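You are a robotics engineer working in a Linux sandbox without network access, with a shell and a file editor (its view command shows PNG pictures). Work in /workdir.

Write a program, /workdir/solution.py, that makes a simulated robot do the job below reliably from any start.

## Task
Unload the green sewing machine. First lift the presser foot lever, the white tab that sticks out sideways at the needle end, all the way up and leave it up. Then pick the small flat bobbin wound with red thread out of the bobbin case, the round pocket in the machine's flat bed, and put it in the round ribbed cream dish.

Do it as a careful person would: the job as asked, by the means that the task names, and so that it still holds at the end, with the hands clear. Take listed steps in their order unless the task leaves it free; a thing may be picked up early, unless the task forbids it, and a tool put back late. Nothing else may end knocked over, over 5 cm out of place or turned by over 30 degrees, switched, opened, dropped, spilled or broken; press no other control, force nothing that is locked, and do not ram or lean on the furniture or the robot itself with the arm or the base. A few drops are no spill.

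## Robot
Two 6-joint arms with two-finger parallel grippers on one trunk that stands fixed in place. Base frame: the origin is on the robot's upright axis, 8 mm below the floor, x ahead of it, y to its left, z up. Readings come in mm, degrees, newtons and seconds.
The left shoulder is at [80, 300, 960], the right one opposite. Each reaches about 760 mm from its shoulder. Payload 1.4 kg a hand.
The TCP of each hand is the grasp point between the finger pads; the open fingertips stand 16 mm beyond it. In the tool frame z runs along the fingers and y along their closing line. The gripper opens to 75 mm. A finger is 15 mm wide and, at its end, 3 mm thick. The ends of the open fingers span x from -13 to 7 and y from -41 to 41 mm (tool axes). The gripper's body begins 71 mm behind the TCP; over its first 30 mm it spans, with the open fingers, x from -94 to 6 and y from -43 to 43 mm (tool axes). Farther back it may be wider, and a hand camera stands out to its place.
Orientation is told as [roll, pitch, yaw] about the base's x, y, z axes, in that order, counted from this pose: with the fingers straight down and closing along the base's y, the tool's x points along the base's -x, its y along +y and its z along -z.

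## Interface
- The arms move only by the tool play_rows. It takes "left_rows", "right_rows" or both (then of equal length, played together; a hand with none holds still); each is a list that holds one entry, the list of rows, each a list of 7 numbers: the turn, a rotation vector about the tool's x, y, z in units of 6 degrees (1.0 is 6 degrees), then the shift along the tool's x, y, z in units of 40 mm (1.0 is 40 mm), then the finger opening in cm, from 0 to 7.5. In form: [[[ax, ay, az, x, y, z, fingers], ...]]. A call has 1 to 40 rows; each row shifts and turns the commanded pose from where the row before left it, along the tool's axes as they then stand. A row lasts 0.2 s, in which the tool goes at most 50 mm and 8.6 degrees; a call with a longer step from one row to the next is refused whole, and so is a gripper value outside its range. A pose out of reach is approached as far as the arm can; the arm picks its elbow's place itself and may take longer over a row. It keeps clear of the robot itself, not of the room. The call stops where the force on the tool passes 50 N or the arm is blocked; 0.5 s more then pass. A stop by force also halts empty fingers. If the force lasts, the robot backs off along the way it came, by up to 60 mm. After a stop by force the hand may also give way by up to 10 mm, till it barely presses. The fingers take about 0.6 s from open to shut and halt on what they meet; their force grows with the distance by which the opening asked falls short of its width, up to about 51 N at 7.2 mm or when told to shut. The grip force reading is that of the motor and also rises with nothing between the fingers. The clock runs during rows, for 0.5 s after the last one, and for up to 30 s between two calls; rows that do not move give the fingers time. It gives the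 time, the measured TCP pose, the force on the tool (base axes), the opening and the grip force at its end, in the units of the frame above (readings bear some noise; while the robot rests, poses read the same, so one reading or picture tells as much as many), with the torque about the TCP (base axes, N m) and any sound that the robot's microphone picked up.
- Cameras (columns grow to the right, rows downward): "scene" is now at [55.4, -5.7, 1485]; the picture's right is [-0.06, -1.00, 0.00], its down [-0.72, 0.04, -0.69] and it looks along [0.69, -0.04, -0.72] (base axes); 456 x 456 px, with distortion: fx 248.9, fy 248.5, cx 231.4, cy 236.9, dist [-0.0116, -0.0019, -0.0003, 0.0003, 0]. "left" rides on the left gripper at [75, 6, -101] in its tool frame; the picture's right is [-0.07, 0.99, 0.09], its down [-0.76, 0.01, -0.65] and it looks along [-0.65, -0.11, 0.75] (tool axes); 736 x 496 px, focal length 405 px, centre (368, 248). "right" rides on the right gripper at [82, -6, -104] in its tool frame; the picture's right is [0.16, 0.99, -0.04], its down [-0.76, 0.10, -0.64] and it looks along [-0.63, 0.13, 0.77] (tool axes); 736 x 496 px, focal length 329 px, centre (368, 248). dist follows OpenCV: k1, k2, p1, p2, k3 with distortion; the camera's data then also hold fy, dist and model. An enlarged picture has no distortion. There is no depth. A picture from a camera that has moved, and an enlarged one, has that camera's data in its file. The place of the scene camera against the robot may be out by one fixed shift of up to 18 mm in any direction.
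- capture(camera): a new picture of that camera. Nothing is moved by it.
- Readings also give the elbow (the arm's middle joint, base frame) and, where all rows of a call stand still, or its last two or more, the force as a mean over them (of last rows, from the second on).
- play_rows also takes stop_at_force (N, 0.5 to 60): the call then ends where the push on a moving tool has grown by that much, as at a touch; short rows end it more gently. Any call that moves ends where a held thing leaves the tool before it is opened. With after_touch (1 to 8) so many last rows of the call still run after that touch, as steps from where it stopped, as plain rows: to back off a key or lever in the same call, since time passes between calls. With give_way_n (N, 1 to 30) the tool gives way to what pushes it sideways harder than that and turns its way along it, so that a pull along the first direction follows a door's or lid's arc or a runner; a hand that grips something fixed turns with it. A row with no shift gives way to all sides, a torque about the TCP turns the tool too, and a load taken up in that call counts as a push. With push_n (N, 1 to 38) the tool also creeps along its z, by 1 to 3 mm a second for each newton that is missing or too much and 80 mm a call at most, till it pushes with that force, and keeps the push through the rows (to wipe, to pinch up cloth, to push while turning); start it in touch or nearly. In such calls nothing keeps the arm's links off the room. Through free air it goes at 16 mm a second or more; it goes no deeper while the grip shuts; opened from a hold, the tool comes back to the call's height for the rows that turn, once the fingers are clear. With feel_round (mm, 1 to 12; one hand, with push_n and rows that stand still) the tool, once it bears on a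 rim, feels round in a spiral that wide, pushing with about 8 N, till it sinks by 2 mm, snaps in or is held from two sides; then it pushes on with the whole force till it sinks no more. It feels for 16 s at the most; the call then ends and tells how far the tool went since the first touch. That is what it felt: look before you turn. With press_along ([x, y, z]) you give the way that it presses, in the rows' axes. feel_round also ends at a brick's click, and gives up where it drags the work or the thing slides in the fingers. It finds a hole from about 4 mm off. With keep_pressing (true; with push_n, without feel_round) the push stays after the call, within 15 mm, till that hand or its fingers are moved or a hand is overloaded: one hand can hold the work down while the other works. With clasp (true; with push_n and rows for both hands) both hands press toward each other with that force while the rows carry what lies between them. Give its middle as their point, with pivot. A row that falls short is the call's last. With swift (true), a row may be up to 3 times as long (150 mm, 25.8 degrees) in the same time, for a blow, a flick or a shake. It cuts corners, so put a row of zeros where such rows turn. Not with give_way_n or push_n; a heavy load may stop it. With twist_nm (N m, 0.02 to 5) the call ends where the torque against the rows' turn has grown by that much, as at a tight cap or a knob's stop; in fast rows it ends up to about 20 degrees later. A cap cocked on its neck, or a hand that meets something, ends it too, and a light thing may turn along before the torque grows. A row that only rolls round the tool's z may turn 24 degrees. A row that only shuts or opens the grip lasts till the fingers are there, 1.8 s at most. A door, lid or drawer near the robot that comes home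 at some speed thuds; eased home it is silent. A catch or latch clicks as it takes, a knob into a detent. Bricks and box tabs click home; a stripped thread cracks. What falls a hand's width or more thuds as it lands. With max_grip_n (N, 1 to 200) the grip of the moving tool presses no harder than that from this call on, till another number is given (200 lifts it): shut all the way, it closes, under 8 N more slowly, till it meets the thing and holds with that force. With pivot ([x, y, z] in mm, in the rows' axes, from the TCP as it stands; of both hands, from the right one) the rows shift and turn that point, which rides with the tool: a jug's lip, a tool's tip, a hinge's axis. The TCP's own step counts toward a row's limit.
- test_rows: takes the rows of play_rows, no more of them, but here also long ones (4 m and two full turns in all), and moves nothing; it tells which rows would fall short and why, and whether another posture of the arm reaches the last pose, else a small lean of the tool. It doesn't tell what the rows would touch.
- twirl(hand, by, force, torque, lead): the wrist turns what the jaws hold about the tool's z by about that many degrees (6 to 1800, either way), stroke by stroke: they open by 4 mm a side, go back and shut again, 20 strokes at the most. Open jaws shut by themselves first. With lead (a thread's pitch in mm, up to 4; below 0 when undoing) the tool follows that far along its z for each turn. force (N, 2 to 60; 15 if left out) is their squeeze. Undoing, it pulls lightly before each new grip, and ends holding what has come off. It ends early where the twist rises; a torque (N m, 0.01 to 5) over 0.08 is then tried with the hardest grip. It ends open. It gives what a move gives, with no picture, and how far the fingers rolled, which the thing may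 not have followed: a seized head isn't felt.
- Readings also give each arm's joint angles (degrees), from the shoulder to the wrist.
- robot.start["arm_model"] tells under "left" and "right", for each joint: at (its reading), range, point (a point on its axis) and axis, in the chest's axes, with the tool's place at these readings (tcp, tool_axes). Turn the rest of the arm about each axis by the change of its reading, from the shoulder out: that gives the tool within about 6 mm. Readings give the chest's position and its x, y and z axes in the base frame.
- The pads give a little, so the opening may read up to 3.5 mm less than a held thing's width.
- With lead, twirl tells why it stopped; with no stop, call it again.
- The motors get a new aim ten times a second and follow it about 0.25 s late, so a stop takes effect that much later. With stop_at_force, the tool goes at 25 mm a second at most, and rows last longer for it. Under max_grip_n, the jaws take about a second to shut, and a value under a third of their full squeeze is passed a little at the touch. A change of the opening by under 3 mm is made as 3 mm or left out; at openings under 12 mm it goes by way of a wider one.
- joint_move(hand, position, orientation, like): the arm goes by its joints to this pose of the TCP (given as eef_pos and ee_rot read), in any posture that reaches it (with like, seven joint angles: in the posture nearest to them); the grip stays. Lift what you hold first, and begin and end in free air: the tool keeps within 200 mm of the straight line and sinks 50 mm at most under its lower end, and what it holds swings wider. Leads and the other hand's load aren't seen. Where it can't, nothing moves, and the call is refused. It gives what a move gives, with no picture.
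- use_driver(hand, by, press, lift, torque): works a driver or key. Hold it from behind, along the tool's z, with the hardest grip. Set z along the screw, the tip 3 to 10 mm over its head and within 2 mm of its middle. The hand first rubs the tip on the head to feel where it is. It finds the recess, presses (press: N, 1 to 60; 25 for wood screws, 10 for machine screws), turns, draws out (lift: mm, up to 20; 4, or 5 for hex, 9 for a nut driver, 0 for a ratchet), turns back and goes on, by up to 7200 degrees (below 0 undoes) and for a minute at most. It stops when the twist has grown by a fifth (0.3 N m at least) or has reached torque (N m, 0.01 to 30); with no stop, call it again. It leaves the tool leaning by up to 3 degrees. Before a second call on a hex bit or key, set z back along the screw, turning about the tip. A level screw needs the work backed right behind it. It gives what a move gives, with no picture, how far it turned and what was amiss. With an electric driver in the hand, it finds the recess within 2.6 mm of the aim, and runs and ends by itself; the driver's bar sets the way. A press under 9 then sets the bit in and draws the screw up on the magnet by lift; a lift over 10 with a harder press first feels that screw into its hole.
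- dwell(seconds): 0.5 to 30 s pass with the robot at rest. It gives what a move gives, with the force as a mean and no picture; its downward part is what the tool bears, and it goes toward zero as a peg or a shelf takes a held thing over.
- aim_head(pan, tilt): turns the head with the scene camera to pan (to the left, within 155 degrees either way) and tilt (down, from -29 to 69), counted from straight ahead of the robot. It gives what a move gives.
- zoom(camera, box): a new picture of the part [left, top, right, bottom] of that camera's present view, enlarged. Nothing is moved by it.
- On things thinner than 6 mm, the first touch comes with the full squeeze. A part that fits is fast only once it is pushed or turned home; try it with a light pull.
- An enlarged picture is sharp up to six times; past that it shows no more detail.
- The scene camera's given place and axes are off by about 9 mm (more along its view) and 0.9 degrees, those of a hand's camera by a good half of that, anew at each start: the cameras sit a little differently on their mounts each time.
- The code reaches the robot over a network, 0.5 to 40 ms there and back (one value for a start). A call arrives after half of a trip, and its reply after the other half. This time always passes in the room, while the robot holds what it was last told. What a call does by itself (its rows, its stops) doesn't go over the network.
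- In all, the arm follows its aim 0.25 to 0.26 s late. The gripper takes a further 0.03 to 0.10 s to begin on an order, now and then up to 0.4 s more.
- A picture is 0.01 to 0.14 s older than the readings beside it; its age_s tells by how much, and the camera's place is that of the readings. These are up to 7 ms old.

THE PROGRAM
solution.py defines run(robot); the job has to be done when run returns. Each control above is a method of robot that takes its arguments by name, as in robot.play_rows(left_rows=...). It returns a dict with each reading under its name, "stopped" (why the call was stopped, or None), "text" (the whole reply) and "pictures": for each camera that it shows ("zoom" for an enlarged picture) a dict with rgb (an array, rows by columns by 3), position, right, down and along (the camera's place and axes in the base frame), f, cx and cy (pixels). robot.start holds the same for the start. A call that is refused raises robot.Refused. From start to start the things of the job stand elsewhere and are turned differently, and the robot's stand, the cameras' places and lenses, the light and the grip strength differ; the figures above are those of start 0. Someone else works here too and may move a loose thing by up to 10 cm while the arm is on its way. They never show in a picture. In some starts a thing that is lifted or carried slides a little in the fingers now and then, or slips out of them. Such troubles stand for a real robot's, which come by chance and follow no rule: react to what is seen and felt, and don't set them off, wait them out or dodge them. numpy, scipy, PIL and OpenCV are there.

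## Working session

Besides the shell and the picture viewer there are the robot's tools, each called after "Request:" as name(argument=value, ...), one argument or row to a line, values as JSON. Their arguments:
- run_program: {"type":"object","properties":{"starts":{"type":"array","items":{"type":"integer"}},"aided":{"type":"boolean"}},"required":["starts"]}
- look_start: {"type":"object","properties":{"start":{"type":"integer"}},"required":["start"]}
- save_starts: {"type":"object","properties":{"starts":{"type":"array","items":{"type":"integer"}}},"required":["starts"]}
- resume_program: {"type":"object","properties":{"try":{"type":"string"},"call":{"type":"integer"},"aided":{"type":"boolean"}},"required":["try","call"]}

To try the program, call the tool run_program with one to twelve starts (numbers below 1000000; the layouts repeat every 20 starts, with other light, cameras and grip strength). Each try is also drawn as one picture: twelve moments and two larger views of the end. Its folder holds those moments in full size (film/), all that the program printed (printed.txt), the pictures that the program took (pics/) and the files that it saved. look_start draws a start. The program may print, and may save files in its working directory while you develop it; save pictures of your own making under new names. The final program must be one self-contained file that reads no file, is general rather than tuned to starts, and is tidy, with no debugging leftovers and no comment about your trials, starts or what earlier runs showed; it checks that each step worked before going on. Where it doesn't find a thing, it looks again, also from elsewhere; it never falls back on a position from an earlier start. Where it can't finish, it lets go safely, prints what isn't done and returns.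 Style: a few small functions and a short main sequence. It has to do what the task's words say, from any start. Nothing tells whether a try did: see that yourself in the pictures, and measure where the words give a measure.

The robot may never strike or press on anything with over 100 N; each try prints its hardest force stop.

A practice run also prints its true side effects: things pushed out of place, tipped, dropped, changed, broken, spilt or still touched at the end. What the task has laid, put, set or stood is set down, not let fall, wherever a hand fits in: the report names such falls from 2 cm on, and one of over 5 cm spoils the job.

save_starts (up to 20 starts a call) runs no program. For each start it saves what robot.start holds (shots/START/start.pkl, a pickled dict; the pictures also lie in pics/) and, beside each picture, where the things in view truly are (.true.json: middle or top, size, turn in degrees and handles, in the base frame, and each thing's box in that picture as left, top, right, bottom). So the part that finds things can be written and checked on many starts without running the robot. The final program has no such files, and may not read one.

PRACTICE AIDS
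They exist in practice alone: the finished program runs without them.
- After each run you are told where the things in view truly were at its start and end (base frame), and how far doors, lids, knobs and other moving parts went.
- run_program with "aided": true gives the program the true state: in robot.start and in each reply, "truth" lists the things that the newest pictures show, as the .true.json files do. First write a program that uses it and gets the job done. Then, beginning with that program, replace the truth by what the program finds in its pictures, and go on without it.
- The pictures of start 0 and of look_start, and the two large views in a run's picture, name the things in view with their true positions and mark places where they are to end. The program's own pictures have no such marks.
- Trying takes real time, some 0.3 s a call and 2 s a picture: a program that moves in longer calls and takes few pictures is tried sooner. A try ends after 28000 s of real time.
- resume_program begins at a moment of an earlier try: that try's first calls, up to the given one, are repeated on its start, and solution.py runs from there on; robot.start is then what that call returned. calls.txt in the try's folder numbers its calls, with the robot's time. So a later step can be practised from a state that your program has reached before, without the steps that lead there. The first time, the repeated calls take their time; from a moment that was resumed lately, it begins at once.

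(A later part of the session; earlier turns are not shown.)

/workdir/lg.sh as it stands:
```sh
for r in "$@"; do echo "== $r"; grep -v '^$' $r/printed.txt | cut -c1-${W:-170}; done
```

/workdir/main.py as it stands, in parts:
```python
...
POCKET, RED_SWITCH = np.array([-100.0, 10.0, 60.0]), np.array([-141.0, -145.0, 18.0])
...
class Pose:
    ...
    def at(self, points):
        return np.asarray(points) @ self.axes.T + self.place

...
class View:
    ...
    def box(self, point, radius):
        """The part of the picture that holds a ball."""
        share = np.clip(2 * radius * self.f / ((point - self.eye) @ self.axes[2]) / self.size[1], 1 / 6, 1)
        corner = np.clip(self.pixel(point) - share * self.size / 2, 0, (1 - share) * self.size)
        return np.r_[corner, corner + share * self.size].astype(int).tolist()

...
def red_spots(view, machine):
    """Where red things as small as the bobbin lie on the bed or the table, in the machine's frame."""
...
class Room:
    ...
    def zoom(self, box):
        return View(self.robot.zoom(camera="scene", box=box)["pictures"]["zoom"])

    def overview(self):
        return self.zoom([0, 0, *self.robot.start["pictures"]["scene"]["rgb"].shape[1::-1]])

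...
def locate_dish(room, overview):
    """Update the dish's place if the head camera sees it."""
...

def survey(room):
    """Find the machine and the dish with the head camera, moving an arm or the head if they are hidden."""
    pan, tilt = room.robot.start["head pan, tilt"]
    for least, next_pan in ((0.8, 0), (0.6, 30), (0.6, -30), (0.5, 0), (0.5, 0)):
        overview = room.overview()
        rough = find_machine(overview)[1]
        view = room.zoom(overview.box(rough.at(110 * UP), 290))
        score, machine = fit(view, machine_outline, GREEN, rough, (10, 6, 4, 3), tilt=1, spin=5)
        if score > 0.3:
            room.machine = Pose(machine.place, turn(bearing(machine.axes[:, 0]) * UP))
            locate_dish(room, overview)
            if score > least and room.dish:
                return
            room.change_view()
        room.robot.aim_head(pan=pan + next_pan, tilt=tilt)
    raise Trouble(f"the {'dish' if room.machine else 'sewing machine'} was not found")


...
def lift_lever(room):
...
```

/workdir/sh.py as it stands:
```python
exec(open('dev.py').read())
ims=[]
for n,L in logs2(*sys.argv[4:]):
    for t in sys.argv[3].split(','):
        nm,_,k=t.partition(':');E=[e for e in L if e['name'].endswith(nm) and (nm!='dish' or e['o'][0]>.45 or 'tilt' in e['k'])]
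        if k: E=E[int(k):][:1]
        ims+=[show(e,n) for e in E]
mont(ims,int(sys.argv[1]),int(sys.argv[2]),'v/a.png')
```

```bash
cd /workdir && W=190 sh lg.sh runs/011_start30 runs/011_start31
```

```text
== runs/011_start30
find_machine 0.73 [673.3,424.3,775.5] up [-0.0,-0.0] yaw 86.5 
find_dish 0.82 [519.5,192.4,772.4] up [-0.0,0.0] yaw 85.8 [87.6,45.3]
find_dish 0.71 [519.5,192.3,772.4] up [-0.0,0.0] yaw 85.8 [87.6,45.3]
find_dish 0.71 [519.5,192.3,772.4] up [-0.0,0.0] yaw 85.8 [87.6,45.2]
find_dish 0.85 [518.0,191.9,772.4] up [-0.0,0.0] yaw 85.8 [85.8,47.0]
  #5 8.1 l travel/send_home [228.2,1.1,998.0] e [-1.8,1.1,-2.0] w 74.9 
find_machine 0.71 [677.5,428.3,771.9] up [-0.0,-0.0] yaw 85.6 
  #12 19.7 l travel/lift_lever [453.7,392.1,912.7] e [-1.4,0.3,-1.7] w 46.0 
find_fingers 0.6 [-0.4,1.4,9.2] up [35.9,38.8] yaw -42.8 
find_machine_near 0.88 [491.0,459.3,930.4] up [-4.7,-1.3] yaw 85.9 
  #16 22.9 l line/reach [459.9,423.3,919.0] e [-2.4,-0.2,-1.9] w 0.0 
  #17 23.9 l reach/lift_lever [461.6,423.9,920.5] e [-0.7,0.4,-0.4] w 0.0 
find_machine_near 0.86 [488.8,459.9,931.5] up [-4.3,-1.9] yaw 86.3 
  #19 26.5 l line/reach [484.5,451.0,909.1] e [-1.4,-1.1,-0.6] w 0.0 
  #20 27.5 l reach/lift_lever [485.3,452.2,907.8] e [-0.6,0.1,-1.9] w 0.0 
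  #21 28.6 l fingers/spread_under_tab [483.7,450.7,902.1] e [-2.2,-1.4,-7.6] w 22.1 
  #22 29.8 l fingers/spread_under_tab [483.5,450.1,900.4] e [-2.4,-2.0,-9.3] w 25.7 
  #23 30.9 l fingers/spread_under_tab [482.6,449.8,898.6] e [-3.3,-2.3,-11.1] w 29.9 
  #24 31.9 l fingers/spread_under_tab [482.6,449.6,898.6] e [-3.3,-2.5,-11.1] w 30.9 
  #25 33.0 l fingers/spread_under_tab [482.4,449.6,900.8] e [-3.5,-2.5,-8.9] w 36.7 
  #26 34.2 l fingers/spread_under_tab [482.2,449.8,902.6] e [-3.7,-2.3,-7.1] w 40.6 
  #27 35.3 l fingers/spread_under_tab [482.5,449.9,904.1] e [-3.4,-2.2,-5.6] w 44.2  heard:click
  #28 36.5 l fingers/lift_lever [484.7,452.6,907.2] e [-1.2,0.5,-2.5] w 13.8 
  #29 39.0 l line/lift_lever [439.2,403.0,934.8] e [-1.6,-0.1,-1.4] w 13.8 
find_machine_near 0.91 [491.9,459.3,933.0] up [-4.6,-1.5] yaw 85.7 
tab_rise 11.7
  #31 48.7 l travel/locate_bobbin [629.8,326.5,916.3] e [-0.6,0.4,-0.8] w 39.8 
find_fingers 0.87 [5.0,1.6,-8.4] up [30.2,3.8] yaw -173.1 
find_machine_near 0.77 [672.9,356.7,866.9] up [-5.8,-2.3] yaw 86.3 
red_spots [[-102.3,16.4,64.0],[1.4,-2556.9,4.0]]
find_bobbin 0.76 [672.9,357.1,866.1] up [-5.8,-2.4] yaw 86.3 
  #37 52.9 l line/reach [665.9,355.1,901.1] e [-0.7,-0.8,1.6] w 39.8 
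find_bobbin 0.79 [671.3,361.8,865.1] up [-5.8,-2.4] yaw 86.3 
  #40 54.4 l line/reach [661.3,358.2,883.9] e [-3.6,-2.3,-4.6] w 39.8 
  #41 55.3 l reach/pick_bobbin [663.3,362.3,890.2] e [-1.6,1.8,1.7] w 39.8 
  #42 56.2 l reach/pick_bobbin [669.7,360.4,893.8] e [4.8,-0.1,5.3] w 39.8 
  #43 57.2 l reach/pick_bobbin [660.9,360.9,883.0] e [-4.0,0.4,-5.5] w 39.8 
  #44 59.0 l line/pick_bobbin [659.7,360.4,881.5] e [-5.2,-0.1,5.0] w 39.8 
  #45 60.1 l fingers/pick_bobbin [662.9,358.4,882.5] e [-2.0,-2.1,6.0] w 19.5 
  #46 62.0 l line/pick_bobbin [663.6,360.5,909.9] e [-1.3,-0.0,-1.6] w 19.5 
  #47 65.8 l travel/hover_over_dish [516.4,222.1,912.9] e [0.2,-0.4,-3.5] w 19.5 
find_dish 0.8 [525.8,201.0,796.6] up [-2.2,-0.7] yaw 85.7 [85.8,47.0]
  #49 68.6 l line/reach [520.0,201.3,882.5] e [-3.3,-0.2,-1.0] w 19.5 
  #50 69.6 l reach/place_bobbin [522.1,201.5,884.4] e [-1.2,-0.0,0.9] w 19.5 
find_dish 0.82 [523.7,197.0,793.7] up [-2.5,-0.6] yaw 85.7 [85.9,46.9]
  #52 71.8 l line/reach [518.3,196.8,840.5] e [-2.9,-0.8,1.9] w 19.5 
  #53 72.7 l reach/place_bobbin [521.1,197.8,837.9] e [-0.1,0.2,-0.7] w 19.5 
  #54 74.5 l line/place_bobbin [519.9,197.7,828.3] e [-1.3,0.1,7.7] w 19.5 
  #55 75.6 l fingers/place_bobbin [518.4,198.1,823.4] e [-2.8,0.5,2.8] w 28.3 
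  #56 77.8 l line/place_bobbin [518.2,198.3,896.8] e [-3.0,0.7,-3.8] w 28.3 
find_dish 0.81 [524.2,196.9,797.1] up [-2.9,-0.4] yaw 85.7 [85.9,46.9]
find_bobbin 0.57 [528.1,195.4,810.0] up [-8.5,0.5] yaw -122.2 
  #60 85.2 l travel/send_home [227.3,0.7,998.4] e [-2.7,0.7,-1.6] w 28.3 
== runs/011_start31
find_machine 0.92 [760.1,-16.7,769.2] up [0.0,-0.0] yaw 45.6 
find_dish 1.0 [359.9,8.2,769.2] up [0.0,-0.0] yaw 45.9 [95.7,45.3]
find_dish 0.99 [360.0,8.3,769.2] up [0.0,-0.0] yaw 45.9 [95.8,45.3]
find_dish 0.57 [229.1,250.3,769.1] up [-0.0,0.0] yaw 45.9 [89.8,45.1]
find_dish 0.96 [360.0,8.6,769.2] up [0.0,0.0] yaw 45.9 [95.8,44.9]
  #5 8.1 r travel/lift_lever [567.1,80.9,913.4] e [-3.5,-1.4,-1.4] w 45.8 
find_fingers 0.72 [2.7,-1.7,5.2] up [49.2,16.7] yaw -71.1 
find_machine_near 0.91 [657.9,125.8,893.8] up [-1.0,-0.3] yaw 45.8 
  #9 11.6 r line/reach [615.5,105.5,888.8] e [-1.4,-0.3,0.5] w 0.0 
find_machine_near 0.84 [659.8,123.2,892.8] up [-1.2,-0.3] yaw 45.5 
  #11 14.7 r line/reach [650.5,118.0,872.5] e [-2.0,0.1,0.8] w 0.0 
  #12 15.6 r reach/lift_lever [652.1,118.2,872.1] e [-0.4,0.3,0.4] w 0.0 
  #13 17.6 r fingers/spread_under_tab [648.8,116.9,864.3] e [-3.7,-1.0,-7.4] w 22.0 
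  #14 18.5 r fingers/spread_under_tab [648.6,116.8,863.8] e [-3.9,-1.1,-7.9] w 24.1 
  #15 20.0 r fingers/spread_under_tab [648.5,117.3,865.9] e [-4.0,-0.6,-5.8] w 29.0 
  #16 21.1 r fingers/spread_under_tab [648.8,117.7,867.4] e [-3.7,-0.2,-4.3] w 32.9 
  #17 22.2 r fingers/spread_under_tab [649.0,118.1,869.1] e [-3.5,0.2,-2.6] w 37.1  heard:click
  #18 28.4 r fingers/spread_under_tab [648.2,118.2,869.4] e [-4.3,0.3,-2.3] w 37.4 
  #19 29.6 r fingers/lift_lever [648.4,118.2,869.6] e [-4.1,0.3,-2.1] w 13.6 
  #20 32.8 r line/lift_lever [592.6,89.2,901.5] e [-0.8,-3.1,-2.5] w 13.6 
find_machine_near 0.83 [659.6,127.7,894.4] up [-1.3,-0.5] yaw 45.6 
tab_rise 12.7
  #22 40.2 r travel/locate_bobbin [645.7,-94.4,907.3] e [0.4,-1.7,0.1] w 39.5 
find_fingers 0.75 [0.2,0.4,0.6] up [37.7,13.3] yaw -160.4 
find_machine_near 0.79 [688.7,-65.9,838.6] up [-0.1,0.8] yaw 45.7 
red_spots [[-107.5,13.6,64.0]]
find_bobbin 0.87 [688.3,-65.9,838.3] up [-0.2,0.9] yaw 45.7 
  #28 43.9 r line/reach [680.8,-69.7,871.6] e [0.4,-1.1,1.1] w 39.5 
find_bobbin 0.86 [688.3,-65.2,839.1] up [-0.2,0.9] yaw 45.7 
  #31 45.1 r line/reach [680.7,-69.4,859.2] e [0.2,-1.4,-2.1] w 39.5 
  #32 46.0 r reach/pick_bobbin [679.5,-68.5,858.7] e [-1.0,-0.5,-2.6] w 39.5 
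  #33 46.9 r reach/pick_bobbin [681.5,-67.5,865.1] e [1.0,0.5,3.8] w 39.5 
  #34 47.8 r reach/pick_bobbin [680.8,-67.8,863.1] e [0.3,0.2,1.8] w 39.5 
  #35 49.3 r line/pick_bobbin [684.4,-67.4,855.7] e [3.9,0.6,6.4] w 39.5 
  #36 50.4 r fingers/pick_bobbin [686.2,-67.2,855.4] e [5.7,0.8,6.1] w 19.2 
  #37 52.4 r line/pick_bobbin [680.1,-67.7,882.4] e [-0.4,0.3,-1.9] w 19.2 
  #38 57.0 r travel/hover_over_dish [354.2,9.4,886.4] e [-1.3,-1.3,-1.8] w 19.2 
find_dish 0.89 [363.7,22.9,776.8] up [1.3,2.0] yaw 45.9 [95.7,44.9]
  #40 59.6 r line/reach [359.8,18.1,862.3] e [-2.1,-2.9,-1.4] w 19.2 
  #41 60.5 r reach/place_bobbin [362.2,21.9,863.9] e [0.3,0.9,0.2] w 19.2 
find_dish 0.86 [363.3,22.8,777.4] up [1.6,2.3] yaw 45.9 [95.7,44.9]
  #43 62.6 r line/reach [359.9,19.9,822.6] e [-1.6,-1.1,0.3] w 19.2 
  #44 63.5 r reach/place_bobbin [360.0,19.7,821.2] e [-1.5,-1.3,-1.1] w 19.2 
  #45 64.4 r reach/place_bobbin [362.7,22.2,823.1] e [1.2,1.2,0.8] w 19.2 
  #46 65.3 r reach/place_bobbin [361.9,21.2,821.9] e [0.4,0.2,-0.4] w 19.2 
  #47 67.0 r line/place_bobbin [363.1,23.7,811.3] e [1.6,2.7,7.0] w 19.2 
  #48 68.6 r fingers/place_bobbin [363.8,23.7,811.9] e [2.3,2.7,7.6] w 28.3 
  #49 70.7 r line/place_bobbin [360.2,19.4,881.5] e [-1.3,-1.6,-2.8] w 28.3 
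find_dish 0.84 [365.5,24.6,778.0] up [1.8,2.4] yaw 45.9 [95.7,44.9]
find_bobbin 0.57 [368.2,26.4,779.7] up [4.1,3.0] yaw 135.7 
  #53 76.0 r travel/send_home [396.3,-301.3,881.5] e [-1.1,-1.9,-2.9] w 28.3 
```

```bash
cd /workdir && W=190 sh lg.sh runs/011_start35 | tail -32; python sh.py 4 480 red_spots,bobbin:0,dish:-1,bobbin:-1 'runs/011*'
```

```text
find_machine_near 0.88 [787.2,55.2,909.1] up [-1.8,-1.4] yaw 3.3 
tab_rise 12.4
  #23 40.2 l travel/send_home [397.6,302.6,883.7] e [0.0,-0.1,-1.1] w 13.6 
  #24 44.1 r travel/locate_bobbin [656.0,-117.8,906.1] e [-0.6,0.5,-0.5] w 40.1 
find_fingers 0.96 [-3.2,2.4,-1.3] up [39.2,11.9] yaw -163.2 
find_machine_near 0.82 [681.6,-97.8,840.4] up [1.6,-1.4] yaw 4.2 
red_spots [[-107.9,6.5,64.0]]
find_bobbin 0.85 [680.8,-98.4,840.6] up [1.6,-1.5] yaw 4.2 
  #30 48.3 r line/reach [672.8,-101.5,874.4] e [-1.1,-0.6,0.9] w 40.1 
find_bobbin 0.88 [680.9,-99.1,841.3] up [1.6,-1.5] yaw 4.2 
  #33 49.5 r line/reach [674.9,-101.7,871.3] e [0.9,-0.0,7.2] w 40.1 
  #34 50.4 r reach/pick_bobbin [672.0,-102.3,860.9] e [-2.0,-0.6,-3.2] w 40.1 
  #35 51.3 r reach/pick_bobbin [673.4,-101.8,861.3] e [-0.6,-0.1,-2.8] w 40.1 
  #36 52.3 r reach/pick_bobbin [674.0,-102.0,862.7] e [0.0,-0.3,-1.4] w 40.1 
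  #37 54.0 r line/pick_bobbin [676.1,-100.8,858.5] e [2.1,0.9,6.4] w 40.1 
  #38 55.1 r fingers/pick_bobbin [677.0,-100.3,858.4] e [3.0,1.4,6.3] w 19.0 
  #39 57.0 r line/pick_bobbin [673.1,-101.8,887.3] e [-0.9,-0.1,0.2] w 19.0 
  #40 60.1 r travel/hover_over_dish [494.4,92.4,883.2] e [-1.5,1.2,-2.2] w 19.0 
find_dish 0.83 [512.5,105.2,783.0] up [1.6,-1.9] yaw 3.3 [92.7,45.9]
  #42 62.9 r line/reach [507.1,102.5,869.2] e [-1.5,0.8,0.1] w 19.0 
  #43 63.8 r reach/place_bobbin [509.3,101.2,868.9] e [0.7,-0.5,-0.2] w 19.0 
find_dish 0.79 [513.2,103.8,782.9] up [1.7,-2.1] yaw 3.3 [92.6,45.9]
  #45 65.9 r line/reach [510.3,101.8,827.7] e [1.0,1.5,0.7] w 19.0 
  #46 66.8 r reach/place_bobbin [507.1,97.3,821.7] e [-2.2,-3.0,-5.3] w 19.0 
  #47 67.7 r reach/place_bobbin [508.8,99.3,826.2] e [-0.5,-1.0,-0.8] w 19.0 
  #48 69.5 r line/place_bobbin [511.9,102.3,815.8] e [2.6,2.0,6.8] w 19.0 
  #49 70.6 r fingers/place_bobbin [511.7,102.5,815.6] e [2.4,2.2,6.6] w 27.9 
  #50 72.7 r line/place_bobbin [508.0,98.6,883.5] e [-0.2,-0.7,-5.0] w 27.9 
find_dish 0.83 [511.8,104.7,783.3] up [1.7,-2.1] yaw 3.3 [92.6,45.9]
find_bobbin 0.13 [519.0,114.5,789.8] up [-2.7,-18.7] yaw 1.9 
Not done: the bobbin was not found
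  #54 79.4 r travel/send_home [394.7,-300.1,881.2] e [-1.7,0.5,-3.0] w 27.9 
```

View /workdir/v/a.png

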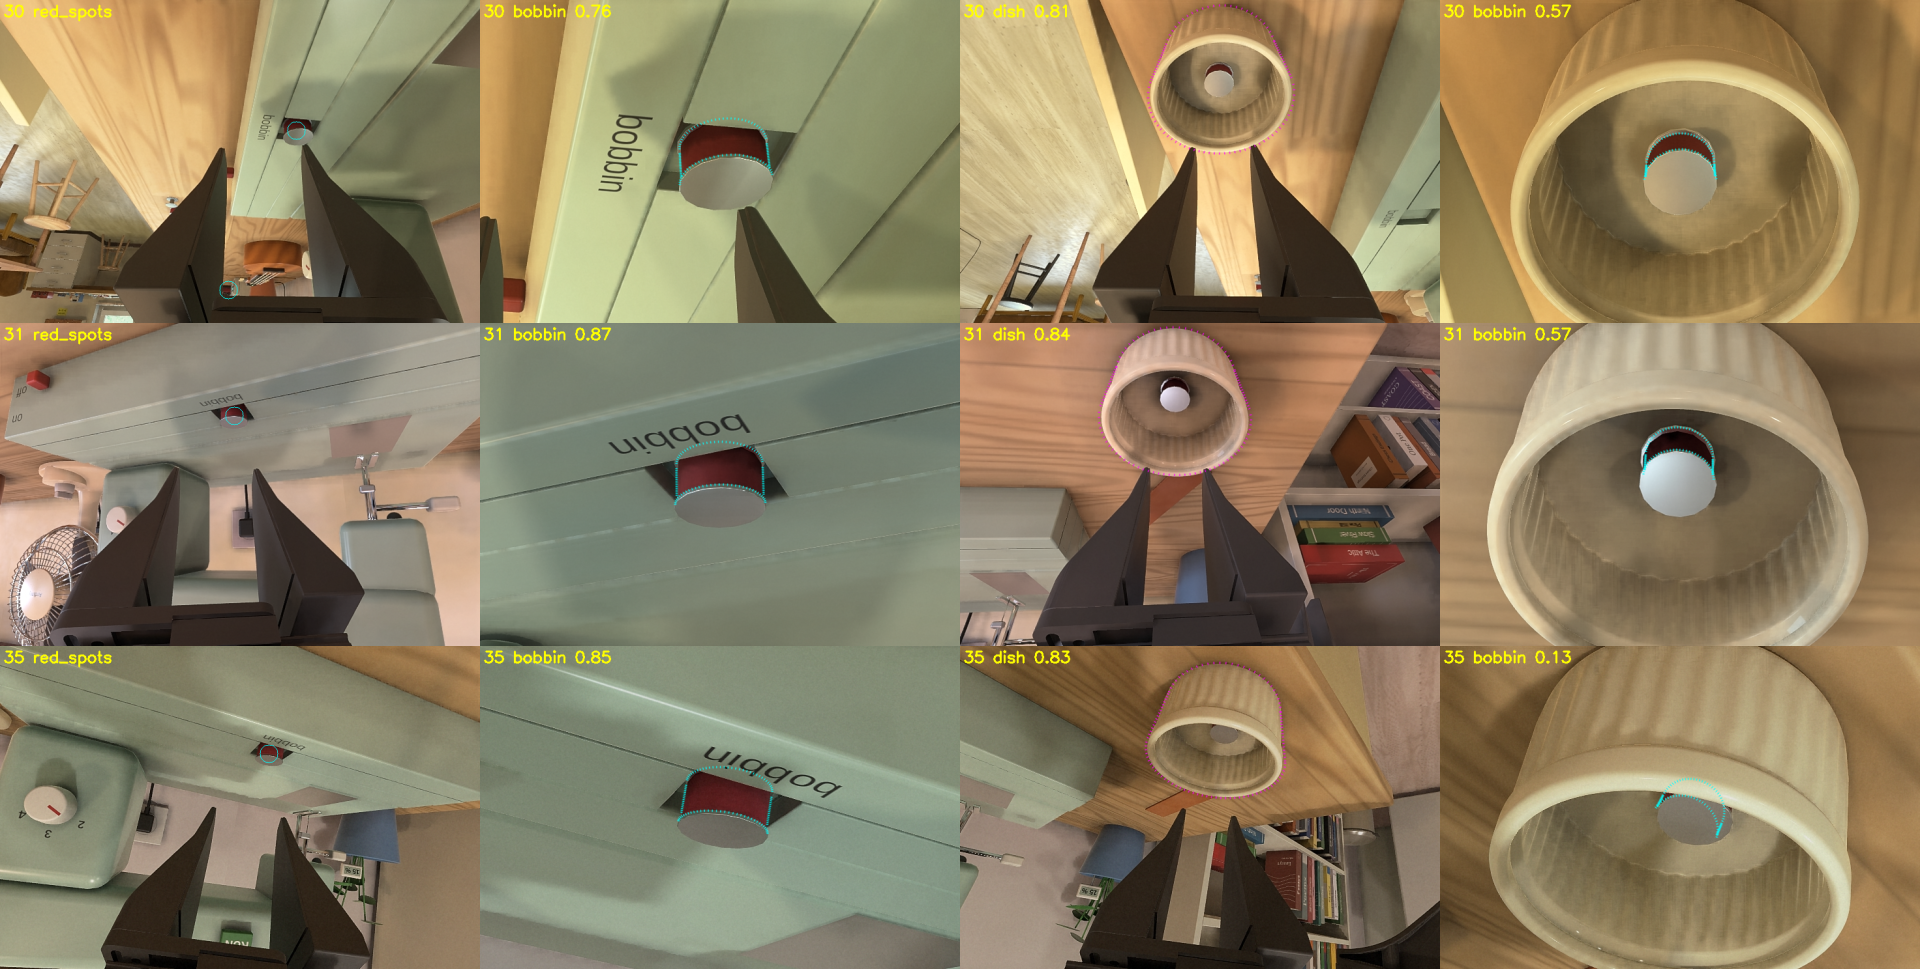

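```bash
cd /workdir && python - <<'E'
s=open('main.py').read()
s=s.replace("""        survey(room)
        lift_lever(room)
""","""        survey(room)
        ov=room.overview()
        red_spots(room.zoom(ov.box(room.machine.at(POCKET), 60)), room.machine)
        red_spots(room.zoom(ov.box(room.machine.at([-200,60,0]), 250)), room.machine)
        lift_lever(room)
""")
s+="""    ov=room.overview()
    locate_dish(room, ov)
    red_spots(room.zoom(ov.box(room.machine.at(room.dish.place), 60)), room.machine)
    red_spots(room.zoom(ov.box(room.machine.at([-200,60,0]), 250)), room.machine)
"""
open('solution.py','w').write(s+open('dbg.py').read())
E
```

```text
(no output)
```

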